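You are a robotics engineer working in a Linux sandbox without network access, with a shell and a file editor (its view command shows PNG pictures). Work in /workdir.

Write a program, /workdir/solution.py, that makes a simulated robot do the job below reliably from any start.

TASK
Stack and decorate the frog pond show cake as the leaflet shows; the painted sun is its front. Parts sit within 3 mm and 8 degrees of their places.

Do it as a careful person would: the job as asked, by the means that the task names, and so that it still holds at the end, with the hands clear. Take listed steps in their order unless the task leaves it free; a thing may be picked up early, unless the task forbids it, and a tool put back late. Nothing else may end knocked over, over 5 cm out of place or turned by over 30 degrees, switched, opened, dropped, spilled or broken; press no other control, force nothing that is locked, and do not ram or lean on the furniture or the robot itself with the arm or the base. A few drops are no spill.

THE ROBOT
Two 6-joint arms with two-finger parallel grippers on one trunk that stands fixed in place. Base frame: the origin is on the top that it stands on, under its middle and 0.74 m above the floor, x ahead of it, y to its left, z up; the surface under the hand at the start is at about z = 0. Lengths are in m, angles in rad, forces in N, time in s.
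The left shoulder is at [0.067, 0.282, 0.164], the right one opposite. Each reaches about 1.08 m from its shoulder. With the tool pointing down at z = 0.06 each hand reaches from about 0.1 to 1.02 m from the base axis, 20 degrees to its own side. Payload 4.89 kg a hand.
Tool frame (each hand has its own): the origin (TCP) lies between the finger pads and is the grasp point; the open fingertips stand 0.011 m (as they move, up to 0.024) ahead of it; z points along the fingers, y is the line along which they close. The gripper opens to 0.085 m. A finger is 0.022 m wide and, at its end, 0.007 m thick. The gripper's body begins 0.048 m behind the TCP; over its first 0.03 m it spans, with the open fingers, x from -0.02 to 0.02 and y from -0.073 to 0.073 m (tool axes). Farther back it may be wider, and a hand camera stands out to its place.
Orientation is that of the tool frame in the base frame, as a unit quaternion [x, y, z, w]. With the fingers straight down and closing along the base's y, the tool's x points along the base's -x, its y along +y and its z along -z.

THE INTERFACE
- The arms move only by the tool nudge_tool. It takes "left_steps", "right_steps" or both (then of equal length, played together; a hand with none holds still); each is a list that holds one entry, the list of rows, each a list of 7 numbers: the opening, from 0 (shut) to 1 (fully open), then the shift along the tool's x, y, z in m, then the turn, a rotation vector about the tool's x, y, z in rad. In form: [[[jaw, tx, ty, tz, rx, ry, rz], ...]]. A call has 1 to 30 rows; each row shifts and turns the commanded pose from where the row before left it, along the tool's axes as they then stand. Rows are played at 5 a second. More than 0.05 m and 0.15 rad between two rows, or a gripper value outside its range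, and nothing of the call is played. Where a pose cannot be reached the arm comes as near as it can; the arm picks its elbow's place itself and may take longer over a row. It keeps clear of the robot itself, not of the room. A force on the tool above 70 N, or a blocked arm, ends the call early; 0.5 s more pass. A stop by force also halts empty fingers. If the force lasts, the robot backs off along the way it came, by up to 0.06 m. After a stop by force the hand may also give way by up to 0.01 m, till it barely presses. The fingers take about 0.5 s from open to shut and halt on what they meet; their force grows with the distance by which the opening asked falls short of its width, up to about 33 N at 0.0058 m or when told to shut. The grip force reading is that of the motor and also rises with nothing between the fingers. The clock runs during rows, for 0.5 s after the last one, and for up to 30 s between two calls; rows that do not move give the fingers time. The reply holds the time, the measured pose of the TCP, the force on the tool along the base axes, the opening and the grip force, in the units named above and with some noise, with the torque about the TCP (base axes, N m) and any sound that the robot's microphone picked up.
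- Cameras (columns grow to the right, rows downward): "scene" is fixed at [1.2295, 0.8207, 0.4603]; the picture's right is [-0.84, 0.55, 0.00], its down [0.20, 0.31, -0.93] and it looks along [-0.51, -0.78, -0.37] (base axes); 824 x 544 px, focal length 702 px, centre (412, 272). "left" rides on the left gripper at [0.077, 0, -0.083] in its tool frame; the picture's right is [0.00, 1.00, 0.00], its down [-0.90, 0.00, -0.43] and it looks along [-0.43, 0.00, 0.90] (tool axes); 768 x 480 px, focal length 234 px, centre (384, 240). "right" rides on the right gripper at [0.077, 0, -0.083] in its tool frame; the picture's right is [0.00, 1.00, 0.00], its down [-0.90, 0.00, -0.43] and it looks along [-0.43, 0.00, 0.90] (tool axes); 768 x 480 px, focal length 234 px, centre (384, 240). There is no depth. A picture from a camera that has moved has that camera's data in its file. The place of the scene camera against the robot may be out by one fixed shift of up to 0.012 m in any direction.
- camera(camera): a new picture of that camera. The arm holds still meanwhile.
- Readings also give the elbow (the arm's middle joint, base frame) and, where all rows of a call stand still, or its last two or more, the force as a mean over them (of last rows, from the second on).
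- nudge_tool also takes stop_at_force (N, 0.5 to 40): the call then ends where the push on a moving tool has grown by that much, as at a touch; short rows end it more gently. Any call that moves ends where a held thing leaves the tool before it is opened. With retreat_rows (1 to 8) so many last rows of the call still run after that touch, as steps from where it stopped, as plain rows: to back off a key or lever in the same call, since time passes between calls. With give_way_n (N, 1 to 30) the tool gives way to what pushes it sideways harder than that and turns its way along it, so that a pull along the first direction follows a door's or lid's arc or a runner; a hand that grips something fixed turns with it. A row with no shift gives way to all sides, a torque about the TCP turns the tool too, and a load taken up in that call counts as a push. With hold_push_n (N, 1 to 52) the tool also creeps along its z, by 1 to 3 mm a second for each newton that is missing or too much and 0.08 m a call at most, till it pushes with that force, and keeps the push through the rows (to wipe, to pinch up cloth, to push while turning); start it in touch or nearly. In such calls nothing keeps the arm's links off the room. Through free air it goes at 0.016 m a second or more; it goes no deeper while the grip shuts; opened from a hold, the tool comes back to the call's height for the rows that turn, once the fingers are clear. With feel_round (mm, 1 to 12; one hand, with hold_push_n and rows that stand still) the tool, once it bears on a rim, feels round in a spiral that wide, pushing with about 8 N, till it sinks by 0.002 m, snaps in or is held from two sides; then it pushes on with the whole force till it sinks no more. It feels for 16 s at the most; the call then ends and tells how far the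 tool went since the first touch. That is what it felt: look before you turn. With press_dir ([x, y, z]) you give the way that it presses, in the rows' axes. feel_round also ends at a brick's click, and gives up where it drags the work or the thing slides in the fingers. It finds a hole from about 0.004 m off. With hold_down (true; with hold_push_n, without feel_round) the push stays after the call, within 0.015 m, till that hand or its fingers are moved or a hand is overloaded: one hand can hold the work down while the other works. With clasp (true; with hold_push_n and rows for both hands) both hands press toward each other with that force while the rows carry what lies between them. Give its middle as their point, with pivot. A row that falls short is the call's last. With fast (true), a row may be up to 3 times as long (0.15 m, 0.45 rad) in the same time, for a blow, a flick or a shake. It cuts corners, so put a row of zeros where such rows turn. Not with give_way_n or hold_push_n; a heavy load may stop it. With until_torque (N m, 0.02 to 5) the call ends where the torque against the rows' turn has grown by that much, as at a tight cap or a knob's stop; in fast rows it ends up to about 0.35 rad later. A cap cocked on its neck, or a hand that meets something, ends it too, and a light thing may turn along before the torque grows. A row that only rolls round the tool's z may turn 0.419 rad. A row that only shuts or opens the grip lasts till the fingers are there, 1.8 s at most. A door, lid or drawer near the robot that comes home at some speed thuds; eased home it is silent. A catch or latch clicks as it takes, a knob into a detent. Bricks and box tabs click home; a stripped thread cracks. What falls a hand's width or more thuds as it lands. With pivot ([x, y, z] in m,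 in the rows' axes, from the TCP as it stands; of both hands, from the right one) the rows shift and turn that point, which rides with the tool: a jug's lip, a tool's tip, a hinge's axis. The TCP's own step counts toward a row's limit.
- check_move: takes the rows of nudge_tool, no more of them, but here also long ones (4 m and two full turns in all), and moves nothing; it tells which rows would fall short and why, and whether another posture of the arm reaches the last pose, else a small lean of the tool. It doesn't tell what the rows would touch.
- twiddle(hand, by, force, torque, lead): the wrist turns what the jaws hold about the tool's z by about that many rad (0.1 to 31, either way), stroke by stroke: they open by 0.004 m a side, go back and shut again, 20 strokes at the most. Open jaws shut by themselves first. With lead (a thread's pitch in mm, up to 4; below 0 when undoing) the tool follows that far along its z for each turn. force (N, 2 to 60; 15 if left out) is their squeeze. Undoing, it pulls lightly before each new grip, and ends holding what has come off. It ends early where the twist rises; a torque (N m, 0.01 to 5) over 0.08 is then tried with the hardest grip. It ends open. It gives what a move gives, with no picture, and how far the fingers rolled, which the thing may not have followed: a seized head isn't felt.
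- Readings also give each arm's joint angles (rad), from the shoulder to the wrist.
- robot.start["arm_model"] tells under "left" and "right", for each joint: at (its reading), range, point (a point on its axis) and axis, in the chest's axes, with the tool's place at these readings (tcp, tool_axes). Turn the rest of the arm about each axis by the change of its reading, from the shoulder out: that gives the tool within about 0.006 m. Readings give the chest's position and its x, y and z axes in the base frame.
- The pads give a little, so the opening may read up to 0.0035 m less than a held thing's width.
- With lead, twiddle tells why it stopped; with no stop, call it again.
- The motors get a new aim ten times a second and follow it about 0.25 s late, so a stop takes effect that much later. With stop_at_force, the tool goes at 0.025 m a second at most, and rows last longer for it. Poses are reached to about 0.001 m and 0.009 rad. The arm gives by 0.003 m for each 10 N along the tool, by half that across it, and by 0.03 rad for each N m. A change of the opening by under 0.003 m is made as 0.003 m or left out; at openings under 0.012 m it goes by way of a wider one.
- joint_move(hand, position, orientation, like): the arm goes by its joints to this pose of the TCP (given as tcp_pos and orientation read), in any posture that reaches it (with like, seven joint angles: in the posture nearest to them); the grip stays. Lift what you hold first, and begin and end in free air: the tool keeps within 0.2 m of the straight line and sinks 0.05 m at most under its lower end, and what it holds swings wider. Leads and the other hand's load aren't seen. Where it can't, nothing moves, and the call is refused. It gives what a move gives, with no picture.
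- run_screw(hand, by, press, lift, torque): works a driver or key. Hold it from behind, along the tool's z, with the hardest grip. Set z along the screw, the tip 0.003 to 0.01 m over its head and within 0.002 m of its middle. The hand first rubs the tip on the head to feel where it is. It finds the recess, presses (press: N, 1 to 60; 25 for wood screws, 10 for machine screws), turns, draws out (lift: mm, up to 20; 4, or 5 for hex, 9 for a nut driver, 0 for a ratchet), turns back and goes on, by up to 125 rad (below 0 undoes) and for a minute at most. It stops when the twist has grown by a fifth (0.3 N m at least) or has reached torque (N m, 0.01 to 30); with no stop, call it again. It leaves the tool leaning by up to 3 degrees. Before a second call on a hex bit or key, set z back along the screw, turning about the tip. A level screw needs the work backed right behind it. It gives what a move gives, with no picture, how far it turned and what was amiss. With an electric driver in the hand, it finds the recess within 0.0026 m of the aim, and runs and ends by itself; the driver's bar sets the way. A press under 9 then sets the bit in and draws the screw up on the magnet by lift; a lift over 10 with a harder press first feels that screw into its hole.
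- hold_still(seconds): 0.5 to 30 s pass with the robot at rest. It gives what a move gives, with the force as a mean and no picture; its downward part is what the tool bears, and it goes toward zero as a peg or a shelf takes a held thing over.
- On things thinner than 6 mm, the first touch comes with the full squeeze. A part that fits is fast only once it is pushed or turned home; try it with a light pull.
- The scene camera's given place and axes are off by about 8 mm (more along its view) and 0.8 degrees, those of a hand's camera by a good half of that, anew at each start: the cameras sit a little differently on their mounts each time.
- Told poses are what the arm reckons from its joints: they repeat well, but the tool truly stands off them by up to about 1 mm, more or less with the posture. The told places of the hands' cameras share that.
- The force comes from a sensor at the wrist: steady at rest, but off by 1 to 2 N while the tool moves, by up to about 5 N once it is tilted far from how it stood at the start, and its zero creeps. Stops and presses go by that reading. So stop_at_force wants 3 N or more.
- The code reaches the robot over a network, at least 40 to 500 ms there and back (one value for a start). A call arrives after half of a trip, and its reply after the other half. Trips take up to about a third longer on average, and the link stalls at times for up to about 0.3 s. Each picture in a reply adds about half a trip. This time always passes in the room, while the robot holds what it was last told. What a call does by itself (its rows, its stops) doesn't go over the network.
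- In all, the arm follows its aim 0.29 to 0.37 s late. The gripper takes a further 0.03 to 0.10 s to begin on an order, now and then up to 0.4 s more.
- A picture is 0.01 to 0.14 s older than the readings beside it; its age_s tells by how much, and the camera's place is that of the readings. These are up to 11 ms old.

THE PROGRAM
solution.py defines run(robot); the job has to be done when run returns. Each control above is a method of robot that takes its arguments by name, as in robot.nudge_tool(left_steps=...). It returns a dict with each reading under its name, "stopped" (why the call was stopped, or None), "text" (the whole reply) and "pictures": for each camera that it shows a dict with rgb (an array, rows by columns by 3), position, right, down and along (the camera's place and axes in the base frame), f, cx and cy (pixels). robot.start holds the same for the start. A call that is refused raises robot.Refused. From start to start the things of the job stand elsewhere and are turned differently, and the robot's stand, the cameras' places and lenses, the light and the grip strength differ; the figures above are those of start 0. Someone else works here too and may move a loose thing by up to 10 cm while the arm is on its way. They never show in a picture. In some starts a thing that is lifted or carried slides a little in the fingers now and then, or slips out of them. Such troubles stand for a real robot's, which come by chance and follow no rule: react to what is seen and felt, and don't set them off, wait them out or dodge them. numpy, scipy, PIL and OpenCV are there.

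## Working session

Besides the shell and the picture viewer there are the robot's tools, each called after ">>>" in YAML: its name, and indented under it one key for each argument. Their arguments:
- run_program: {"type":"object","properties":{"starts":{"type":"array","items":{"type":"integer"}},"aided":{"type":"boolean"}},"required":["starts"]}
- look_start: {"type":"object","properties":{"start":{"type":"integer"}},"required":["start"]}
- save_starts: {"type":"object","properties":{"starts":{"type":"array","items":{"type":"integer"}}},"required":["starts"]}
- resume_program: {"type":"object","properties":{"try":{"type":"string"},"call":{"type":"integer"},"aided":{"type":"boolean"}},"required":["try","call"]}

Start 0 reads:
time: 0.0
left_tcp_pos: [0.5205, 0.3082, 0.3289]
left_orientation: [0.0, 1.0, 0.0, 0.0]
left_force: [0.0, 0.0, 0.0]
left_moment: [0.0, 0.0, 0.0]
left_finger_gap: 0.0852
left_gripper_force: 0.2
left_joint angles: [-0.049, -0.087, 0.0, 1.7, 1.613, 1.571, -0.049]
left_elbow: [0.0229, 0.4112, 0.5872]
right_tcp_pos: [0.3813, -0.0775, 0.2814]
right_orientation: [0.001, 1.0, 0.001, 0.001]
right_force: [0.0, 0.0, 0.0]
right_moment: [0.0, 0.0, 0.0]
right_finger_gap: 0.0852
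right_gripper_force: 0.0
right_joint angles: [0.529, -0.087, 0.0, 1.822, 1.737, 1.571, 0.529]
right_elbow: [0.0241, -0.4329, 0.587]
chest position: [-0.0001, -0.0002, 0.1641]
chest axes: [[1.0, -0.0002, 0.0], [0.0002, 1.0, 0.0], [0.0, 0.0, 1.0]]
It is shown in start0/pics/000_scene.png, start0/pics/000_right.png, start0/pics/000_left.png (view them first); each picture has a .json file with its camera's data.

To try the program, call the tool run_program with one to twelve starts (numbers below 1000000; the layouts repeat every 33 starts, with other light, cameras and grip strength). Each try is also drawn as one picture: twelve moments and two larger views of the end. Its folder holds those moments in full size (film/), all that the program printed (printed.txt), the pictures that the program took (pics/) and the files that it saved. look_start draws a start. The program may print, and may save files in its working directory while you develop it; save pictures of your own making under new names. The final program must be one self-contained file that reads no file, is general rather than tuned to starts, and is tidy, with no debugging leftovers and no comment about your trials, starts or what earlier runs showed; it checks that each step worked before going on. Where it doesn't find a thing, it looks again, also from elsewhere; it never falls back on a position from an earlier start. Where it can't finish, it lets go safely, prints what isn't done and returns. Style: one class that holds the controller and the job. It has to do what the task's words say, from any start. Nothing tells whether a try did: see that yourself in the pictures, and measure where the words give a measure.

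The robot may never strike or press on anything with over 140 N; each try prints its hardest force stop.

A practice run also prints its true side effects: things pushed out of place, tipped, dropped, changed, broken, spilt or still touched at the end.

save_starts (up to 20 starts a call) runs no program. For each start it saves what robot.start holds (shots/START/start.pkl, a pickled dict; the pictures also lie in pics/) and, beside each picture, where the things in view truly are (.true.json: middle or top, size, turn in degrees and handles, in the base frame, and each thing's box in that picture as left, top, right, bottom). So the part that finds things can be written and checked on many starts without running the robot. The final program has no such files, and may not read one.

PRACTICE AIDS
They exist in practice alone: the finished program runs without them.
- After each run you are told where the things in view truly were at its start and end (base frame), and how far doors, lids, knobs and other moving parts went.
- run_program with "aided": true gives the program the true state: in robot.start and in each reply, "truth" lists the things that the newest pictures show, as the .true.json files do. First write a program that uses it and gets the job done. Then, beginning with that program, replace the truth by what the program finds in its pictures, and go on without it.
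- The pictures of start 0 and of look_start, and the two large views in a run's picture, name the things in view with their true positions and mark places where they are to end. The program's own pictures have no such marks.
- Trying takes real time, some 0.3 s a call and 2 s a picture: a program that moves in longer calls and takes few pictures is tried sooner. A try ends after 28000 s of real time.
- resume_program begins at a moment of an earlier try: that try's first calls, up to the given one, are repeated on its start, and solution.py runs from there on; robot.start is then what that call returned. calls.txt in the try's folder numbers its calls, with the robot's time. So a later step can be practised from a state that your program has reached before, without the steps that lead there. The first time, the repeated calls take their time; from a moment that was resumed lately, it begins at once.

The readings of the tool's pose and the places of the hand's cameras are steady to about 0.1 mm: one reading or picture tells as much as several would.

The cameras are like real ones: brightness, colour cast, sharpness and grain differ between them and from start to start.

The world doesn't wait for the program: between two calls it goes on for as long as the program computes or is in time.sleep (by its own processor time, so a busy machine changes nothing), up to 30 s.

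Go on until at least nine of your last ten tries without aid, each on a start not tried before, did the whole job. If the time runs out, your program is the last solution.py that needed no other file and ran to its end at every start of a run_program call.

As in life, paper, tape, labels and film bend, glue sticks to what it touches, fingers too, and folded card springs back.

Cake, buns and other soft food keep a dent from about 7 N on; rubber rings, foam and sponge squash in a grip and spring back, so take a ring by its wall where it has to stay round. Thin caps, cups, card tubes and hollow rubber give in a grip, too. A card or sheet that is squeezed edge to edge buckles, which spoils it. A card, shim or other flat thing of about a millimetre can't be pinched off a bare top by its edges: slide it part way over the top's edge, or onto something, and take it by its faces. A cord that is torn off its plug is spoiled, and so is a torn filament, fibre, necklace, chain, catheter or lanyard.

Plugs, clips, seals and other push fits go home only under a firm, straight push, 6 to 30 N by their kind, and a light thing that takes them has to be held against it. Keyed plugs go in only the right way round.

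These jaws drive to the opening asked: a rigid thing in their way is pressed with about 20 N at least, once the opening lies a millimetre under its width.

```bash
cd /workdir; ls -laR . | head -50; cat start0/pics/*.json; nproc; free -g; python3 -V; pip list 2>/dev/null | head -50
```

```text
.:
total 16
drwxr-xr-x  4 agent agent 4096 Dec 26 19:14 .
drwxr-xr-x 22 root  root  4096 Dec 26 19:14 ..
drwxr-xr-x  2 agent agent 4096 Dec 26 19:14 pics
drwxr-xr-x  3 agent agent 4096 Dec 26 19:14 start0

./pics:
total 8
drwxr-xr-x 2 agent agent 4096 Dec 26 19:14 .
drwxr-xr-x 4 agent agent 4096 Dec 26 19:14 ..

./start0:
total 12
drwxr-xr-x 3 agent agent 4096 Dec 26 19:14 .
drwxr-xr-x 4 agent agent 4096 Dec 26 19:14 ..
drwxr-xr-x 2 agent agent 4096 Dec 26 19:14 pics

./start0/pics:
total 1548
drwxr-xr-x 2 agent agent   4096 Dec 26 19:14 .
drwxr-xr-x 3 agent agent   4096 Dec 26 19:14 ..
-rw-r--r-- 1 agent agent    197 Jan  1  1970 000_left.json
-rw-r--r-- 1 agent agent 470947 Jan  1  1970 000_left.png
-rw-r--r-- 1 agent agent    194 Jan  1  1970 000_right.json
-rw-r--r-- 1 agent agent 504516 Jan  1  1970 000_right.png
-rw-r--r-- 1 agent agent    195 Jan  1  1970 000_scene.json
-rw-r--r-- 1 agent agent 585033 Jan  1  1970 000_scene.png
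{"position": [0.4429, 0.3084, 0.4115], "right": [0.0003, 1.0, -0.0003], "down": [0.9021, -0.0001, 0.4315], "along": [0.4315, -0.0005, -0.9021], "f": 234.1, "cx": 384.0, "cy": 240.0, "age_s": 0.029}{"position": [0.3038, -0.0768, 0.3643], "right": [0.0017, 1.0, 0.001], "down": [0.9015, -0.002, 0.4327], "along": [0.4327, 0.0001, -0.9015], "f": 234.1, "cx": 384.0, "cy": 240.0, "age_s": 0.051}{"position": [1.2295, 0.8207, 0.4603], "right": [-0.8363, 0.5483, 0.0], "down": [0.2013, 0.307, -0.9302], "along": [-0.51, -0.7779, -0.3671], "f": 702.5, "cx": 412.0, "cy": 272.0, "age_s": 0.033}2
               total        used        free      shared  buff/cache   available
Mem:               3           0           3           0           0           3
Swap:              0           0           0
Python 3.13.15
```

View /workdir/start0/pics/000_scene.png

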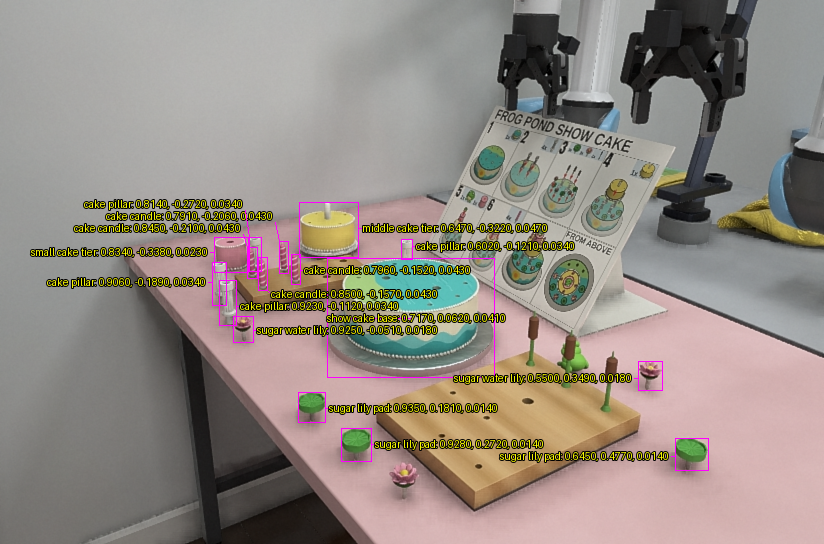

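View /workdir/start0/pics/000_right.png

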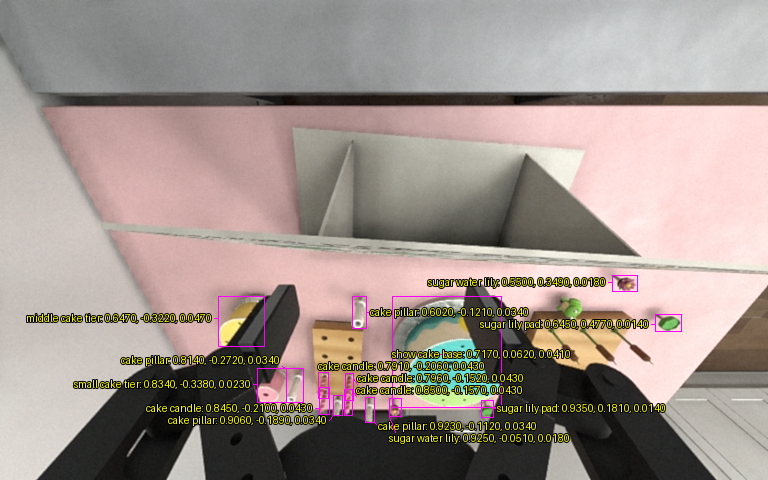

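View /workdir/start0/pics/000_left.png

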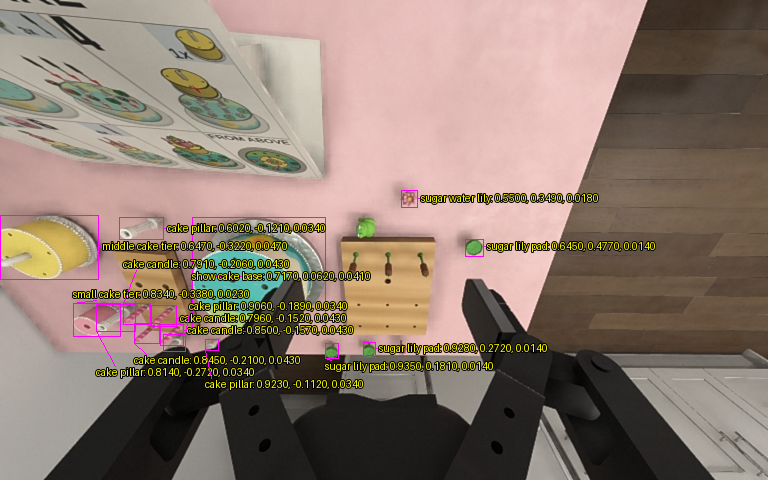

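>>> save_starts:
  starts: [0,1,2,3,4,5,6,7,8,9,10,11,12,13,14,15,16,17,18,19]

```text
shots/0: start.pkl, pics/000_scene.true.json, pics/000_right.true.json, pics/000_left.true.json
shots/1: start.pkl, pics/000_scene.true.json, pics/000_right.true.json, pics/000_left.true.json
shots/2: start.pkl, pics/000_scene.true.json, pics/000_right.true.json, pics/000_left.true.json
shots/3: start.pkl, pics/000_scene.true.json, pics/000_right.true.json, pics/000_left.true.json
shots/4: start.pkl, pics/000_scene.true.json, pics/000_right.true.json, pics/000_left.true.json
shots/5: start.pkl, pics/000_scene.true.json, pics/000_right.true.json, pics/000_left.true.json
shots/6: start.pkl, pics/000_scene.true.json, pics/000_right.true.json, pics/000_left.true.json
shots/7: start.pkl, pics/000_scene.true.json, pics/000_right.true.json, pics/000_left.true.json
shots/8: start.pkl, pics/000_scene.true.json, pics/000_right.true.json, pics/000_left.true.json
shots/9: start.pkl, pics/000_scene.true.json, pics/000_right.true.json, pics/000_left.true.json
shots/10: start.pkl, pics/000_scene.true.json, pics/000_right.true.json, pics/000_left.true.json
shots/11: start.pkl, pics/000_scene.true.json, pics/000_right.true.json, pics/000_left.true.json
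shots/12: start.pkl, pics/000_scene.true.json, pics/000_right.true.json, pics/000_left.true.json
shots/13: start.pkl, pics/000_scene.true.json, pics/000_right.true.json, pics/000_left.true.json
shots/14: start.pkl, pics/000_scene.true.json, pics/000_right.true.json, pics/000_left.true.json
shots/15: start.pkl, pics/000_scene.true.json, pics/000_right.true.json, pics/000_left.true.json
shots/16: start.pkl, pics/000_scene.true.json, pics/000_right.true.json, pics/000_left.true.json
shots/17: start.pkl, pics/000_scene.true.json, pics/000_right.true.json, pics/000_left.true.json
shots/18: start.pkl, pics/000_scene.true.json, pics/000_right.true.json, pics/000_left.true.json
shots/19: start.pkl, pics/000_scene.true.json, pics/000_right.true.json, pics/000_left.true.json
```

```bash
cd /workdir; cat shots/0/pics/000_scene.true.json; echo; python3 -c "
import pickle
d=pickle.load(open('shots/0/start.pkl','rb'))
for k,v in d.items():
    if k!='pictures': print(k, repr(v))
for k,v in d['pictures'].items():
    print(k,{a:(b if a!='rgb' else b.shape) for a,b in v.items()})
"
```

```text
{"time_s": 0.0, "things": [{"name": "show cake base", "centre": [0.717, 0.062, 0.041], "size": [0.24, 0.24, 0.082], "yaw": -105.0, "tilt": 0, "foot_top_z": [0.0, 0.082], "box": [327, 258, 494, 377]}, {"name": "middle cake tier", "centre": [0.647, -0.322, 0.047], "size": [0.112, 0.112, 0.093], "yaw": 6.0, "tilt": 0, "foot_top_z": [0.0, 0.093], "box": [299, 202, 358, 257]}, {"name": "small cake tier", "centre": [0.834, -0.338, 0.023], "size": [0.053, 0.053, 0.046], "yaw": -179.0, "tilt": 0, "foot_top_z": [0.0, 0.046], "box": [214, 237, 248, 272]}, {"name": "cake candle", "centre": [0.845, -0.21, 0.043], "size": [0.014, 0.014, 0.062], "yaw": 85.0, "tilt": 0, "foot_top_z": [0.012, 0.074], "box": [247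, 247, 257, 278]}, {"name": "cake candle", "centre": [0.85, -0.157, 0.043], "size": [0.014, 0.014, 0.062], "yaw": 85.0, "tilt": 0, "foot_top_z": [0.012, 0.074], "box": [258, 257, 267, 290]}, {"name": "cake candle", "centre": [0.791, -0.206, 0.043], "size": [0.014, 0.014, 0.062], "yaw": 85.0, "tilt": 0, "foot_top_z": [0.012, 0.074], "box": [279, 241, 288, 273]}, {"name": "cake candle", "centre": [0.796, -0.152, 0.043], "size": [0.014, 0.014, 0.062], "yaw": 85.0, "tilt": 0, "foot_top_z": [0.012, 0.074], "box": [291, 254, 300, 284]}, {"name": "cake pillar", "centre": [0.814, -0.272, 0.034], "size": [0.021, 0.021, 0.068], "yaw": -75.0, "tilt": 0, "foot_top_z": [0.0, 0.068], "box": [249, 237, 261, 271]}, {"name": "cake pillar", "centre": [0.602, -0.121, 0.034], "size": [0.021, 0.021, 0.068], "yaw": 117.0, "tilt": 0, "foot_top_z": [0.0, 0.068], "box": [401, 239, 412, 259]}, {"name": "cake pillar", "centre": [0.906, -0.189, 0.034], "size": [0.021, 0.021, 0.068], "yaw": -131.0, "tilt": 0, "foot_top_z": [0.0, 0.068], "box": [212, 262, 226, 305]}, {"name": "cake pillar", "centre": [0.923, -0.112, 0.034], "size": [0.021, 0.021, 0.068], "yaw": 109.0, "tilt": 0, "foot_top_z": [0.0, 0.068], "box": [219, 280, 236, 325]}, {"name": "sugar lily pad", "centre": [0.928, 0.272, 0.014], "size": [0.031, 0.031, 0.028], "yaw": -171.0, "tilt": 0, "foot_top_z": [0.0, 0.028], "box": [341, 428, 371, 461]}, {"name": "sugar lily pad", "centre": [0.645, 0.477, 0.014], "size": [0.031, 0.031, 0.028], "yaw": 46.0, "tilt": 0, "foot_top_z": [0.0, 0.028], "box": [675, 438, 708, 470]}, {"name": "sugar lily pad", "centre": [0.935, 0.181, 0.014], "size": [0.031, 0.031, 0.028], "yaw": 83.0, "tilt": 0, "foot_top_z": [0.0, 0.028], "box": [298, 392, 325, 422]}, {"name": "sugar water lily", "centre": [0.925, -0.051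, 0.018], "size": [0.028, 0.028, 0.035], "yaw": -105.0, "tilt": 0, "foot_top_z": [0.0, 0.035], "box": [233, 316, 253, 342]}, {"name": "sugar water lily", "centre": [0.55, 0.349, 0.018], "size": [0.028, 0.028, 0.035], "yaw": -58.0, "tilt": 0, "foot_top_z": [0.0, 0.035], "box": [638, 361, 662, 390]}]}
stopped None
text 'time: 0.0\nleft_tcp_pos: [0.5205, 0.3082, 0.3289]\nleft_orientation: [0.0, 1.0, 0.0, 0.0]\nleft_force: [0.0, 0.0, 0.0]\nleft_moment: [0.0, 0.0, 0.0]\nleft_finger_gap: 0.0852\nleft_gripper_force: 0.2\nleft_joint angles: [-0.049, -0.087, 0.0, 1.7, 1.613, 1.571, -0.049]\nleft_elbow: [0.0229, 0.4112, 0.5872]\nright_tcp_pos: [0.3813, -0.0775, 0.2814]\nright_orientation: [0.001, 1.0, 0.001, 0.001]\nright_force: [0.0, 0.0, 0.0]\nright_moment: [0.0, 0.0, 0.0]\nright_finger_gap: 0.0852\nright_gripper_force: 0.0\nright_joint angles: [0.529, -0.087, 0.0, 1.822, 1.737, 1.571, 0.529]\nright_elbow: [0.0241, -0.4329, 0.587]\nchest position: [-0.0001, -0.0002, 0.1641]\nchest axes: [[1.0, -0.0002, 0.0], [0.0002, 1.0, 0.0], [0.0, 0.0, 1.0]]'
time 0.0
left_tcp_pos [0.5205, 0.3082, 0.3289]
left_orientation [0.0, 1.0, 0.0, 0.0]
left_force [0.0, 0.0, 0.0]
left_moment [0.0, 0.0, 0.0]
left_finger_gap 0.0852
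left_gripper_force 0.2
left_joint angles [-0.049, -0.087, 0.0, 1.7, 1.613, 1.571, -0.049]
left_elbow [0.0229, 0.4112, 0.5872]
right_tcp_pos [0.3813, -0.0775, 0.2814]
right_orientation [0.001, 1.0, 0.001, 0.001]
right_force [0.0, 0.0, 0.0]
right_moment [0.0, 0.0, 0.0]
right_finger_gap 0.0852
right_gripper_force 0.0
right_joint angles [0.529, -0.087, 0.0, 1.822, 1.737, 1.571, 0.529]
right_elbow [0.0241, -0.4329, 0.587]
chest position [-0.0001, -0.0002, 0.1641]
chest axes [[1.0, -0.0002, 0.0], [0.0002, 1.0, 0.0], [0.0, 0.0, 1.0]]
arm_model {'left': {'at': [-0.04869, -0.08779, 0.0, 1.7003, 1.61268, 1.57062, -0.04852], 'range': [[-2.96706, 2.96706], [-1.65806, 1.95477], [0.0, 0.0], [0.03491, 2.86234], [-1.15192, 4.76475], [-2.96706, 2.96706], [-3.05433, 3.05433]], 'point': [[0.06, 0.42, 0.0], [0.0667, 0.2822, 0.0], [0.0667, 0.2822, 0.0], [0.0231, 0.4112, 0.4234], [0.4143, 0.4302, 0.407], [0.4205, 0.3034, 0.407], [0.5204, 0.3082, 0.3071]], 'axis': [[0.0, 0.0, -1.0], [-0.0486, 0.9988, 0.0], [0.0, 0.0, 0.0], [-0.0486, 0.9988, 0.0], [0.0486, -0.9988, 0.0], [0.9988, 0.0486, 0.0002], [-0.0002, 0.0002, 1.0]], 'slides': [False, False, False, False, False, False, False], 'tcp': [0.5204, 0.3082, 0.165], 'tool_axes': [[-1.0, -0.0001, -0.0002], [-0.0001, 1.0, -0.0002], [0.0002, -0.0002, -1.0]]}, 'right': {'at': [0.52831, -0.08727, 0.0, 1.82265, 1.7373, 1.57062, 0.52918], 'range': [[-2.96706, 2.96706], [-1.65806, 1.95477], [0.0, 0.0], [0.03491, 2.86234], [-1.15192, 4.76475], [-2.96706, 2.96706], [-3.05433, 3.05433]], 'point': [[0.06, -0.42, 0.0], [-0.0096, -0.3008, 0.0], [-0.0096, -0.3008, 0.0], [0.0245, -0.4326, 0.4234], [0.3585, -0.2377, 0.3592], [0.2945, -0.128, 0.3592], [0.381, -0.0775, 0.2594]], 'axis': [[0.0, 0.0, 1.0], [-0.504, 0.8637, 0.0], [0.0, 0.0, 0.0], [-0.504, 0.8637, 0.0],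 [0.504, -0.8637, 0.0], [-0.8637, -0.504, -0.0019], [0.0016, 0.0012, -1.0]], 'slides': [False, False, False, False, False, False, False], 'tcp': [0.3812, -0.0773, 0.1173], 'tool_axes': [[-1.0, 0.001, -0.0016], [0.001, 1.0, 0.0012], [0.0016, 0.0012, -1.0]]}}
scene {'position': array([1.2295, 0.8207, 0.4603]), 'right': array([-0.8363,  0.5483,  0.    ]), 'down': array([ 0.2013,  0.307 , -0.9302]), 'along': array([-0.51  , -0.7779, -0.3671]), 'f': 702.5, 'cx': 412.0, 'cy': 272.0, 'age_s': 0.033, 'rgb': (544, 824, 3)}
right {'position': array([ 0.3038, -0.0768,  0.3643]), 'right': array([0.0017, 1.    , 0.001 ]), 'down': array([ 0.9015, -0.002 ,  0.4327]), 'along': array([ 4.327e-01,  1.000e-04, -9.015e-01]), 'f': 234.1, 'cx': 384.0, 'cy': 240.0, 'age_s': 0.051, 'rgb': (480, 768, 3)}
left {'position': array([0.4429, 0.3084, 0.4115]), 'right': array([ 3.e-04,  1.e+00, -3.e-04]), 'down': array([ 9.021e-01, -1.000e-04,  4.315e-01]), 'along': array([ 4.315e-01, -5.000e-04, -9.021e-01]), 'f': 234.1, 'cx': 384.0, 'cy': 240.0, 'age_s': 0.029, 'rgb': (480, 768, 3)}
```

View /workdir/shots/0/pics/000_scene.png

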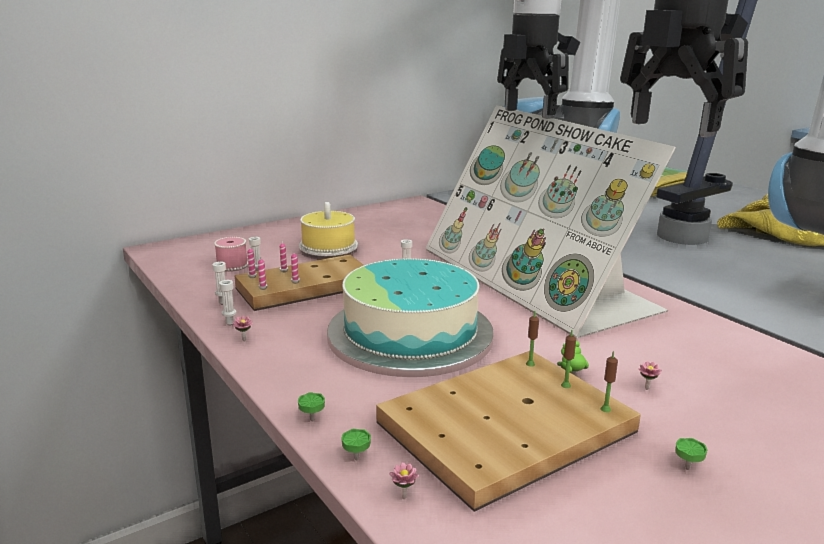

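```bash
cd /workdir; mkdir -p v; python3 -c "
from PIL import Image
im=Image.open('shots/0/pics/000_scene.png')
im.crop((410,90,690,350)).resize((1400,1300),Image.LANCZOS).save('v/a.png')
W=Image.new('RGB',(824*2,544*3))
for i in range(6):
    W.paste(Image.open(f'shots/{i+1}/pics/000_scene.png').resize((824,544)),(824*(i%2),544*(i//2)))
W.save('v/b.png')
"
python3 - <<'E'
import json,glob,collections
for s in range(20):
    n=collections.Counter()
    th={}
    for c in ['scene','left','right']:
        for t in json.load(open(f'shots/{s}/pics/000_{c}.true.json'))['things']:
            th[(t['name'],tuple(t['centre']))]=t
    print(s,dict(collections.Counter(k[0] for k in th)))
E
```

```text
0 {'show cake base': 1, 'middle cake tier': 1, 'small cake tier': 1, 'cake candle': 4, 'cake pillar': 4, 'sugar lily pad': 3, 'sugar water lily': 2}
1 {'show cake base': 1, 'middle cake tier': 1, 'small cake tier': 1, 'cake candle': 4, 'cake pillar': 4, 'sugar lily pad': 3, 'sugar water lily': 2}
2 {'show cake base': 1, 'middle cake tier': 1, 'small cake tier': 1, 'cake candle': 4, 'cake pillar': 4, 'sugar lily pad': 3, 'sugar water lily': 2}
3 {'show cake base': 1, 'middle cake tier': 1, 'small cake tier': 1, 'cake candle': 4, 'cake pillar': 4, 'sugar lily pad': 3, 'sugar water lily': 2}
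4 {'show cake base': 1, 'middle cake tier': 1, 'small cake tier': 1, 'cake candle': 4, 'cake pillar': 4, 'sugar lily pad': 3, 'sugar water lily': 2}
5 {'show cake base': 1, 'middle cake tier': 1, 'small cake tier': 1, 'cake candle': 4, 'cake pillar': 4, 'sugar lily pad': 3, 'sugar water lily': 2}
6 {'show cake base': 1, 'middle cake tier': 1, 'small cake tier': 1, 'cake candle': 4, 'cake pillar': 4, 'sugar lily pad': 3, 'sugar water lily': 2}
7 {'show cake base': 1, 'middle cake tier': 1, 'small cake tier': 1, 'cake candle': 4, 'cake pillar': 4, 'sugar lily pad': 3, 'sugar water lily': 2}
8 {'show cake base': 1, 'middle cake tier': 1, 'small cake tier': 1, 'cake candle': 4, 'cake pillar': 4, 'sugar lily pad': 3, 'sugar water lily': 2}
9 {'show cake base': 1, 'middle cake tier': 1, 'small cake tier': 1, 'cake candle': 4, 'cake pillar': 4, 'sugar lily pad': 3, 'sugar water lily': 2}
10 {'show cake base': 1, 'middle cake tier': 1, 'small cake tier': 1, 'cake candle': 4, 'cake pillar': 4, 'sugar lily pad': 3, 'sugar water lily': 2}
11 {'show cake base': 1, 'middle cake tier': 1, 'small cake tier': 1, 'cake candle': 4, 'cake pillar': 4, 'sugar lily pad': 3, 'sugar water lily': 2}
12 {'show cake base': 1, 'middle cake tier': 1, 'small cake tier': 1, 'cake candle': 4, 'cake pillar': 4, 'sugar lily pad': 3, 'sugar water lily': 2}
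13 {'show cake base': 1, 'middle cake tier': 1, 'small cake tier': 1, 'cake candle': 4, 'cake pillar': 4, 'sugar lily pad': 3, 'sugar water lily': 2}
14 {'show cake base': 1, 'middle cake tier': 1, 'small cake tier': 1, 'cake candle': 4, 'cake pillar': 4, 'sugar lily pad': 3, 'sugar water lily': 2}
15 {'show cake base': 1, 'middle cake tier': 1, 'small cake tier': 1, 'cake candle': 4, 'cake pillar': 4, 'sugar lily pad': 3, 'sugar water lily': 2}
16 {'show cake base': 1, 'middle cake tier': 1, 'small cake tier': 1, 'cake candle': 4, 'cake pillar': 4, 'sugar lily pad': 3, 'sugar water lily': 2}
17 {'show cake base': 1, 'middle cake tier': 1, 'small cake tier': 1, 'cake candle': 4, 'cake pillar': 4, 'sugar lily pad': 3, 'sugar water lily': 2}
18 {'show cake base': 1, 'middle cake tier': 1, 'small cake tier': 1, 'cake candle': 4, 'cake pillar': 4, 'sugar lily pad': 3, 'sugar water lily': 2}
19 {'show cake base': 1, 'middle cake tier': 1, 'small cake tier': 1, 'cake candle': 4, 'cake pillar': 4, 'sugar lily pad': 3, 'sugar water lily': 2}
```

View /workdir/v/a.png

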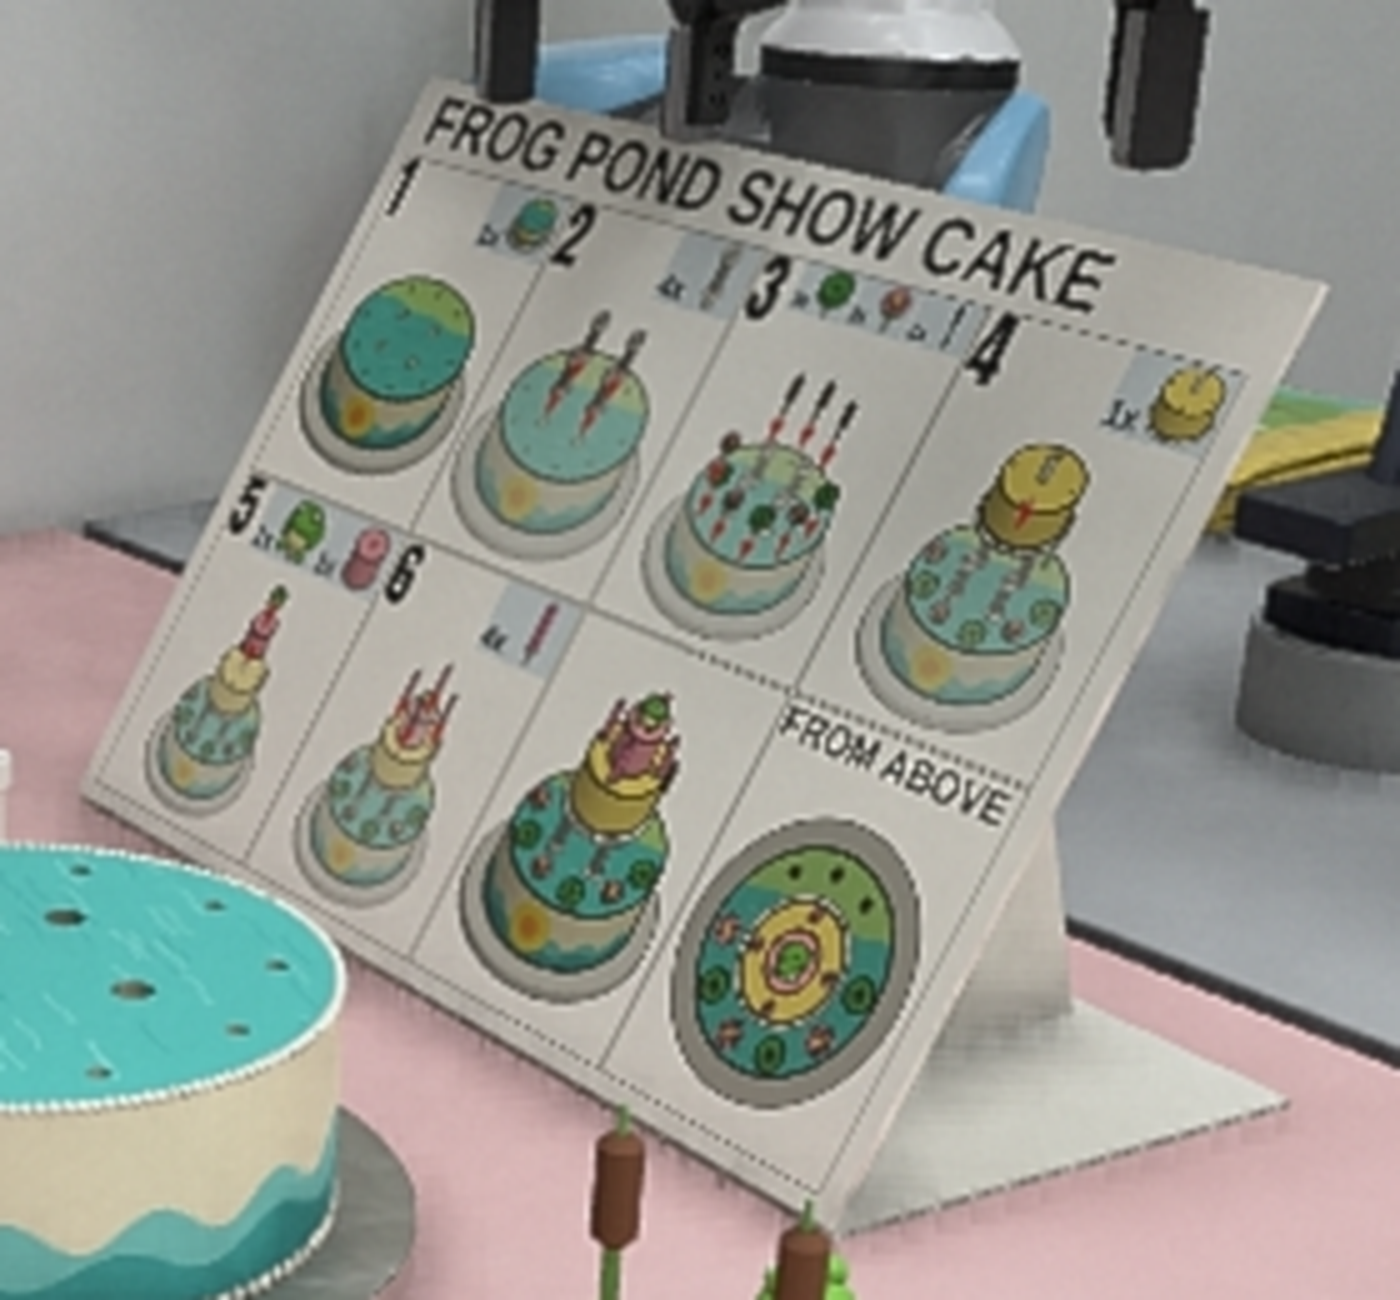

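View /workdir/v/b.png

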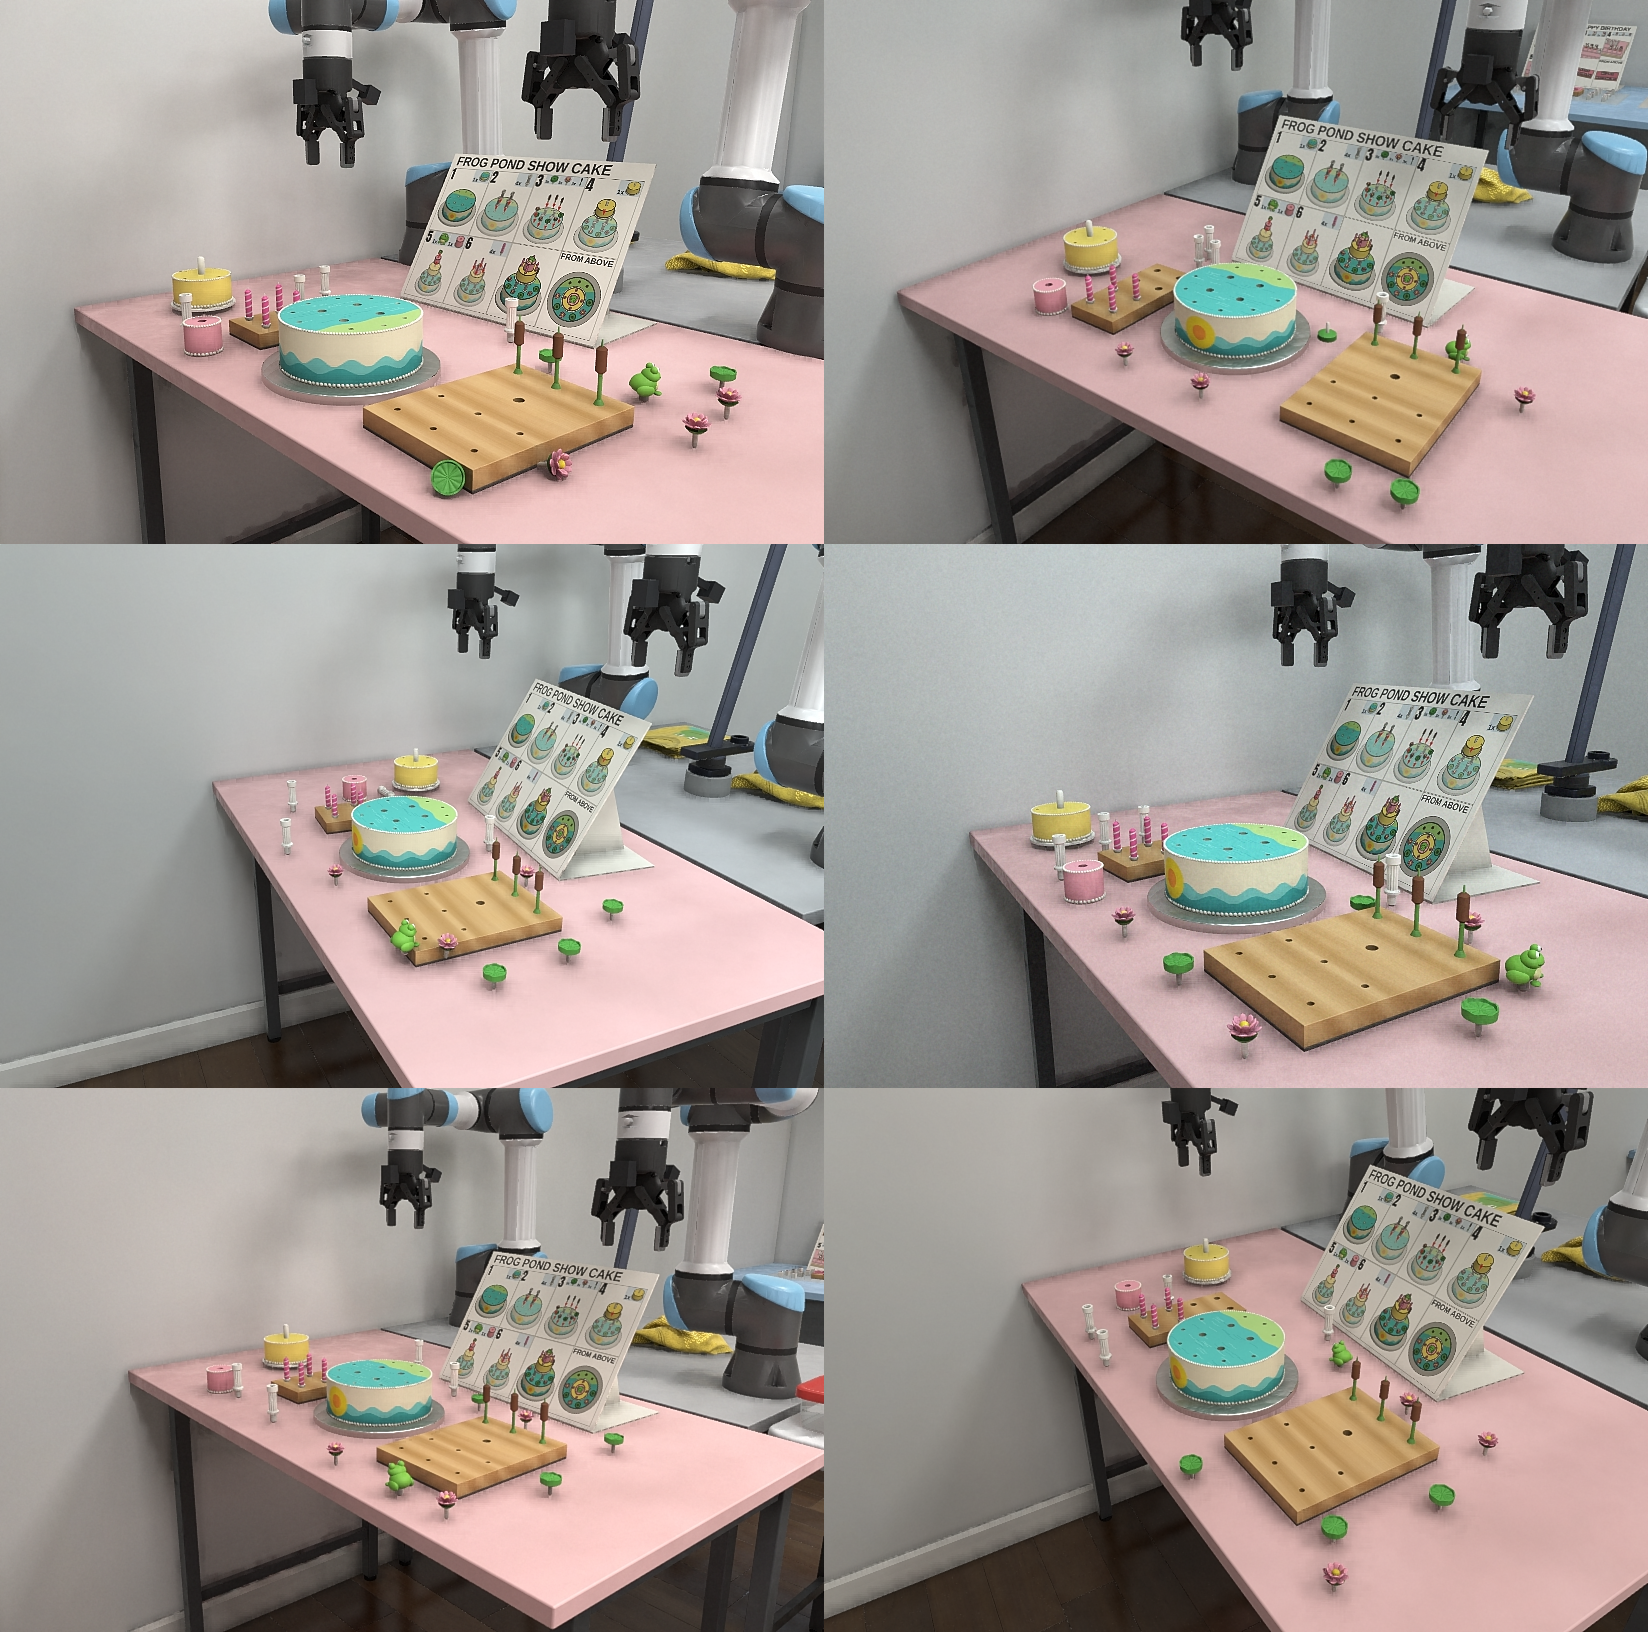

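>>> save_starts:
  starts: [20,21,22,23,24,25,26,27,28,29,30,31,32,33,34,35]

```text
shots/20: start.pkl, pics/000_scene.true.json, pics/000_right.true.json, pics/000_left.true.json
shots/21: start.pkl, pics/000_scene.true.json, pics/000_right.true.json, pics/000_left.true.json
shots/22: start.pkl, pics/000_scene.true.json, pics/000_right.true.json, pics/000_left.true.json
shots/23: start.pkl, pics/000_scene.true.json, pics/000_right.true.json, pics/000_left.true.json
shots/24: start.pkl, pics/000_scene.true.json, pics/000_right.true.json, pics/000_left.true.json
shots/25: start.pkl, pics/000_scene.true.json, pics/000_right.true.json, pics/000_left.true.json
shots/26: start.pkl, pics/000_scene.true.json, pics/000_right.true.json, pics/000_left.true.json
shots/27: start.pkl, pics/000_scene.true.json, pics/000_right.true.json, pics/000_left.true.json
shots/28: start.pkl, pics/000_scene.true.json, pics/000_right.true.json, pics/000_left.true.json
shots/29: start.pkl, pics/000_scene.true.json, pics/000_right.true.json, pics/000_left.true.json
shots/30: start.pkl, pics/000_scene.true.json, pics/000_right.true.json, pics/000_left.true.json
shots/31: start.pkl, pics/000_scene.true.json, pics/000_right.true.json, pics/000_left.true.json
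shots/32: start.pkl, pics/000_scene.true.json, pics/000_right.true.json, pics/000_left.true.json
shots/33: start.pkl, pics/000_scene.true.json, pics/000_right.true.json, pics/000_left.true.json
shots/34: start.pkl, pics/000_scene.true.json, pics/000_right.true.json, pics/000_left.true.json
shots/35: start.pkl, pics/000_scene.true.json, pics/000_right.true.json, pics/000_left.true.json
```

```bash
cd /workdir; python3 - <<'E'
import json,glob,collections,pickle
for s in range(36):
    th={}
    for c in ['scene','left','right']:
        for t in json.load(open(f'shots/{s}/pics/000_{c}.true.json'))['things']:
            th[(t['name'],tuple(t['centre']))]=t
    d=pickle.load(open(f'shots/{s}/start.pkl','rb'))
    b=[t for t in th.values() if t['name']=='show cake base'][0]
    m=[t for t in th.values() if t['name']=='middle cake tier'][0]
    sm=[t for t in th.values() if t['name']=='small cake tier'][0]
    print(s,len(th),b['centre'],b['yaw'],b['foot_top_z'],'mid',m['centre'][:2],'sm',sm['centre'][:2],d['left_tcp_pos'],d['right_tcp_pos'],d['pictures']['left']['f'],d['pictures']['right']['f'])
    for t in th.values():
        if t['tilt']>2: print('     ',t['name'],t['centre'],t['size'],t['yaw'],t['tilt'],t['foot_top_z'])
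E
```

```text
0 16 [0.717, 0.062, 0.041] -105.0 [0.0, 0.082] mid [0.647, -0.322] sm [0.834, -0.338] [0.5205, 0.3082, 0.3289] [0.3813, -0.0775, 0.2814] 234.1 234.1
1 16 [0.651, 0.05, 0.041] -5.0 [0.0, 0.082] mid [0.652, -0.385] sm [0.763, -0.16] [0.4877, 0.2776, 0.32] [0.5423, -0.1427, 0.2704] 234.1 234.1
      sugar lily pad [0.775, 0.359, 0.009] [0.031, 0.031, 0.028] -176.0 56 [-0.015, 0.034]
      sugar water lily [0.683, 0.406, 0.01] [0.028, 0.028, 0.035] -82.0 67 [-0.01, 0.03]
2 16 [0.778, 0.042, 0.041] 93.0 [0.0, 0.082] mid [0.733, -0.343] sm [0.899, -0.262] [0.5303, 0.3036, 0.3094] [0.5278, -0.1905, 0.3752] 234.1 234.1
      sugar lily pad [0.701, 0.166, 0.014] [0.031, 0.031, 0.028] -114.0 180 [0.0, 0.028]
3 16 [0.783, 0.048, 0.041] 90.0 [0.0, 0.082] mid [0.597, -0.305] sm [0.756, -0.286] [0.5033, 0.3474, 0.3749] [0.5419, -0.1464, 0.3329] 234.1 234.1
      cake pillar [0.689, -0.256, 0.01] [0.021, 0.021, 0.068] 1.0 91 [-0.005, 0.026]
      sugar water lily [0.88, 0.411, 0.023] [0.028, 0.028, 0.035] 171.0 11 [0.003, 0.044]
4 16 [0.785, 0.055, 0.041] 90.0 [0.0, 0.082] mid [0.896, -0.366] sm [0.958, -0.063] [0.4992, 0.2556, 0.3242] [0.5463, -0.1279, 0.3108] 234.1 234.1
5 16 [0.785, 0.055, 0.041] 90.0 [0.0, 0.082] mid [0.723, -0.366] sm [0.934, -0.274] [0.5729, 0.42, 0.3355] [0.5328, -0.1757, 0.326] 234.1 234.1
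6 16 [0.781, 0.056, 0.041] 93.0 [0.0, 0.082] mid [0.603, -0.342] sm [0.81, -0.3] [0.5214, 0.3356, 0.3735] [0.6534, -0.2822, 0.2725] 234.1 234.1
7 16 [0.585, 0.055, 0.041] 90.0 [0.0, 0.082] mid [0.435, -0.286] sm [0.749, -0.381] [0.5677, 0.3996, 0.2731] [0.5401, -0.1523, 0.2716] 234.1 234.1
8 16 [0.825, 0.012, 0.041] 179.0 [0.0, 0.082] mid [0.684, -0.412] sm [0.95, -0.385] [0.5635, 0.2823, 0.3246] [0.5333, -0.1741, 0.297] 234.1 234.1
9 16 [0.781, 0.041, 0.041] 86.0 [0.0, 0.082] mid [0.757, -0.349] sm [0.619, -0.278] [0.5047, 0.2452, 0.3598] [0.6421, -0.2095, 0.276] 234.1 234.1
      sugar water lily [0.666, 0.146, 0.009] [0.028, 0.028, 0.035] 122.0 65 [-0.016, 0.034]
10 16 [0.775, 0.032, 0.041] 92.0 [0.0, 0.082] mid [0.618, -0.456] sm [0.986, -0.235] [0.4898, 0.2733, 0.3558] [0.5429, -0.1416, 0.2812] 234.1 234.1
      sugar lily pad [0.945, 0.287, 0.009] [0.031, 0.031, 0.028] 66.0 57 [-0.016, 0.034]
11 16 [0.778, 0.057, 0.041] 16.0 [0.0, 0.082] mid [0.717, -0.356] sm [0.914, -0.235] [0.6144, 0.3613, 0.3473] [0.6533, -0.282, 0.2719] 234.1 234.1
      sugar water lily [0.678, 0.463, 0.018] [0.028, 0.028, 0.035] -17.0 180 [0.0, 0.035]
12 16 [0.733, 0.057, 0.041] 90.0 [0.0, 0.082] mid [0.726, -0.322] sm [0.944, -0.071] [0.6273, 0.3229, 0.2804] [0.6529, -0.2819, 0.28] 234.1 234.1
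13 16 [0.758, 0.033, 0.041] 87.0 [0.0, 0.082] mid [0.726, -0.327] sm [0.92, -0.33] [0.6704, 0.3728, 0.2971] [0.5533, -0.0925, 0.3355] 234.1 234.1
      sugar lily pad [0.764, 0.177, 0.014] [0.031, 0.031, 0.028] 151.0 180 [0.0, 0.028]
14 16 [0.755, 0.052, 0.041] 97.0 [0.0, 0.082] mid [0.745, -0.407] sm [0.941, -0.388] [0.6267, 0.367, 0.2939] [0.4677, -0.0825, 0.3534] 234.1 234.1
      sugar lily pad [0.76, 0.418, 0.009] [0.031, 0.031, 0.028] 68.0 57 [-0.014, 0.032]
15 16 [0.78, 0.053, 0.041] 89.0 [0.0, 0.082] mid [0.659, -0.411] sm [0.923, -0.35] [0.5292, 0.3308, 0.323] [0.6264, -0.1637, 0.2742] 234.1 234.1
16 16 [0.735, 0.055, 0.041] 90.0 [0.0, 0.082] mid [0.678, -0.304] sm [0.89, -0.32] [0.6589, 0.388, 0.3218] [0.6535, -0.2818, 0.2716] 234.1 234.1
      cake pillar [0.837, -0.263, 0.01] [0.021, 0.021, 0.068] -166.0 90 [-0.002, 0.023]
      sugar lily pad [0.607, 0.429, 0.009] [0.031, 0.031, 0.028] -38.0 56 [-0.017, 0.035]
17 16 [0.839, 0.051, 0.041] 2.0 [0.0, 0.082] mid [0.675, -0.358] sm [0.942, -0.317] [0.5056, 0.3253, 0.2716] [0.4608, -0.1158, 0.3739] 234.1 234.1
18 16 [0.785, 0.055, 0.041] 90.0 [0.0, 0.082] mid [0.637, -0.34] sm [0.91, -0.275] [0.6055, 0.4843, 0.3051] [0.5431, -0.1412, 0.2846] 234.1 234.1
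      sugar water lily [0.881, 0.17, 0.018] [0.028, 0.028, 0.035] 88.0 180 [0.0, 0.035]
19 16 [0.786, 0.035, 0.041] 89.0 [0.0, 0.082] mid [0.68, -0.286] sm [0.915, -0.266] [0.6274, 0.4905, 0.3222] [0.4648, -0.0989, 0.3599] 234.1 234.1
20 16 [0.787, -0.018, 0.041] 87.0 [0.0, 0.082] mid [0.73, -0.395] sm [0.956, -0.219] [0.5289, 0.1873, 0.2836] [0.5171, -0.2183, 0.3669] 234.1 234.1
      sugar water lily [0.766, 0.158, 0.009] [0.028, 0.028, 0.035] -159.0 65 [-0.016, 0.034]
21 16 [0.785, 0.055, 0.041] 90.0 [0.0, 0.082] mid [0.66, -0.362] sm [0.868, -0.314] [0.6186, 0.331, 0.3623] [0.5448, -0.1337, 0.2983] 234.1 234.1
22 16 [0.74, 0.065, 0.041] 88.0 [0.0, 0.082] mid [0.656, -0.328] sm [0.925, -0.108] [0.4812, 0.2883, 0.3465] [0.6539, -0.2824, 0.2714] 234.1 234.1
23 16 [0.744, 0.059, 0.041] 90.0 [0.0, 0.082] mid [0.759, -0.346] sm [0.892, -0.319] [0.5101, 0.3588, 0.2802] [0.5561, -0.0745, 0.321] 234.1 234.1
24 16 [0.616, 0.06, 0.041] 165.0 [0.0, 0.082] mid [0.448, -0.418] sm [0.776, -0.203] [0.583, 0.3232, 0.3711] [0.4671, -0.0849, 0.3648] 234.1 234.1
25 16 [0.648, 0.049, 0.041] -179.0 [0.0, 0.082] mid [0.714, -0.337] sm [0.858, -0.302] [0.6088, 0.4053, 0.3547] [0.6535, -0.2818, 0.2718] 234.1 234.1
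26 16 [0.631, 0.075, 0.041] -85.0 [0.0, 0.082] mid [0.458, -0.398] sm [0.701, -0.279] [0.6024, 0.3948, 0.298] [0.5441, -0.1397, 0.3461] 234.1 234.1
27 16 [0.794, 0.002, 0.041] 3.0 [0.0, 0.082] mid [0.911, -0.439] sm [1.008, -0.225] [0.6295, 0.3131, 0.2689] [0.6492, -0.2435, 0.279] 234.1 234.1
28 16 [0.694, 0.049, 0.041] 86.0 [0.0, 0.082] mid [0.648, -0.369] sm [0.918, -0.237] [0.6469, 0.3948, 0.2873] [0.5342, -0.1721, 0.3712] 234.1 234.1
      sugar lily pad [0.755, 0.207, 0.009] [0.031, 0.031, 0.028] 2.0 57 [-0.014, 0.032]
      sugar water lily [0.818, 0.164, 0.018] [0.028, 0.028, 0.035] 153.0 180 [0.0, 0.035]
29 16 [0.815, 0.029, 0.041] 179.0 [0.0, 0.082] mid [0.682, -0.307] sm [0.976, -0.239] [0.5526, 0.3627, 0.3302] [0.5345, -0.17, 0.3457] 234.1 234.1
30 16 [0.735, 0.038, 0.041] 1.0 [0.0, 0.082] mid [0.693, -0.433] sm [0.917, -0.097] [0.4869, 0.2788, 0.3332] [0.5169, -0.2176, 0.3486] 234.1 234.1
31 16 [0.607, 0.063, 0.041] 83.0 [0.0, 0.082] mid [0.524, -0.348] sm [0.766, -0.178] [0.5369, 0.452, 0.3285] [0.5457, -0.131, 0.3495] 234.1 234.1
      cake pillar [0.543, -0.144, 0.04] [0.021, 0.021, 0.068] -35.0 7 [0.004, 0.076]
32 16 [0.587, 0.038, 0.041] 7.0 [0.0, 0.082] mid [0.55, -0.412] sm [0.745, -0.375] [0.5084, 0.2376, 0.3353] [0.5926, -0.1748, 0.3269] 234.1 234.1
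33 16 [0.717, 0.062, 0.041] -105.0 [0.0, 0.082] mid [0.647, -0.322] sm [0.834, -0.338] [0.5316, 0.3165, 0.3768] [0.4645, -0.1004, 0.3406] 234.1 234.1
34 16 [0.651, 0.05, 0.041] -5.0 [0.0, 0.082] mid [0.652, -0.385] sm [0.763, -0.159] [0.606, 0.3374, 0.3604] [0.5491, -0.1135, 0.3112] 234.1 234.1
      sugar lily pad [0.775, 0.359, 0.009] [0.031, 0.031, 0.028] -176.0 56 [-0.015, 0.034]
      sugar water lily [0.683, 0.406, 0.01] [0.028, 0.028, 0.035] -82.0 67 [-0.01, 0.03]
35 16 [0.778, 0.042, 0.041] 93.0 [0.0, 0.082] mid [0.733, -0.343] sm [0.899, -0.262] [0.5052, 0.244, 0.3672] [0.5225, -0.2052, 0.2942] 234.1 234.1
      sugar lily pad [0.701, 0.166, 0.014] [0.031, 0.031, 0.028] -114.0 180 [0.0, 0.028]
```

```bash
cd /workdir; python3 - <<'E'
from PIL import Image, ImageDraw
import json
def crop(s):
    im=Image.open(f'shots/{s}/pics/000_scene.png')
    T=json.load(open(f'shots/{s}/pics/000_scene.true.json'))['things']
    x0=min(t['box'][0] for t in T)-20;x1=max(t['box'][2] for t in T)+70
    y0=min(t['box'][1] for t in T)-20;y1=max(t['box'][3] for t in T)+50
    c=im.crop((x0,y0,x1,y1)); k=min(660/c.width,400/c.height)
    c=c.resize((int(c.width*k),int(c.height*k)),Image.LANCZOS)
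    ImageDraw.Draw(c).text((3,3),str(s),fill=(255,0,0),font_size=24)
    return c
for j,ss in enumerate([range(7,19),range(19,31),range(31,33)]):
    W=Image.new('RGB',(660*3,400*((len(ss)+2)//3)))
    for i,s in enumerate(ss):
        W.paste(crop(s),(660*(i%3),400*(i//3)))
    W.save(f'v/m{j}.png')
E
```

```text
(no output)
```

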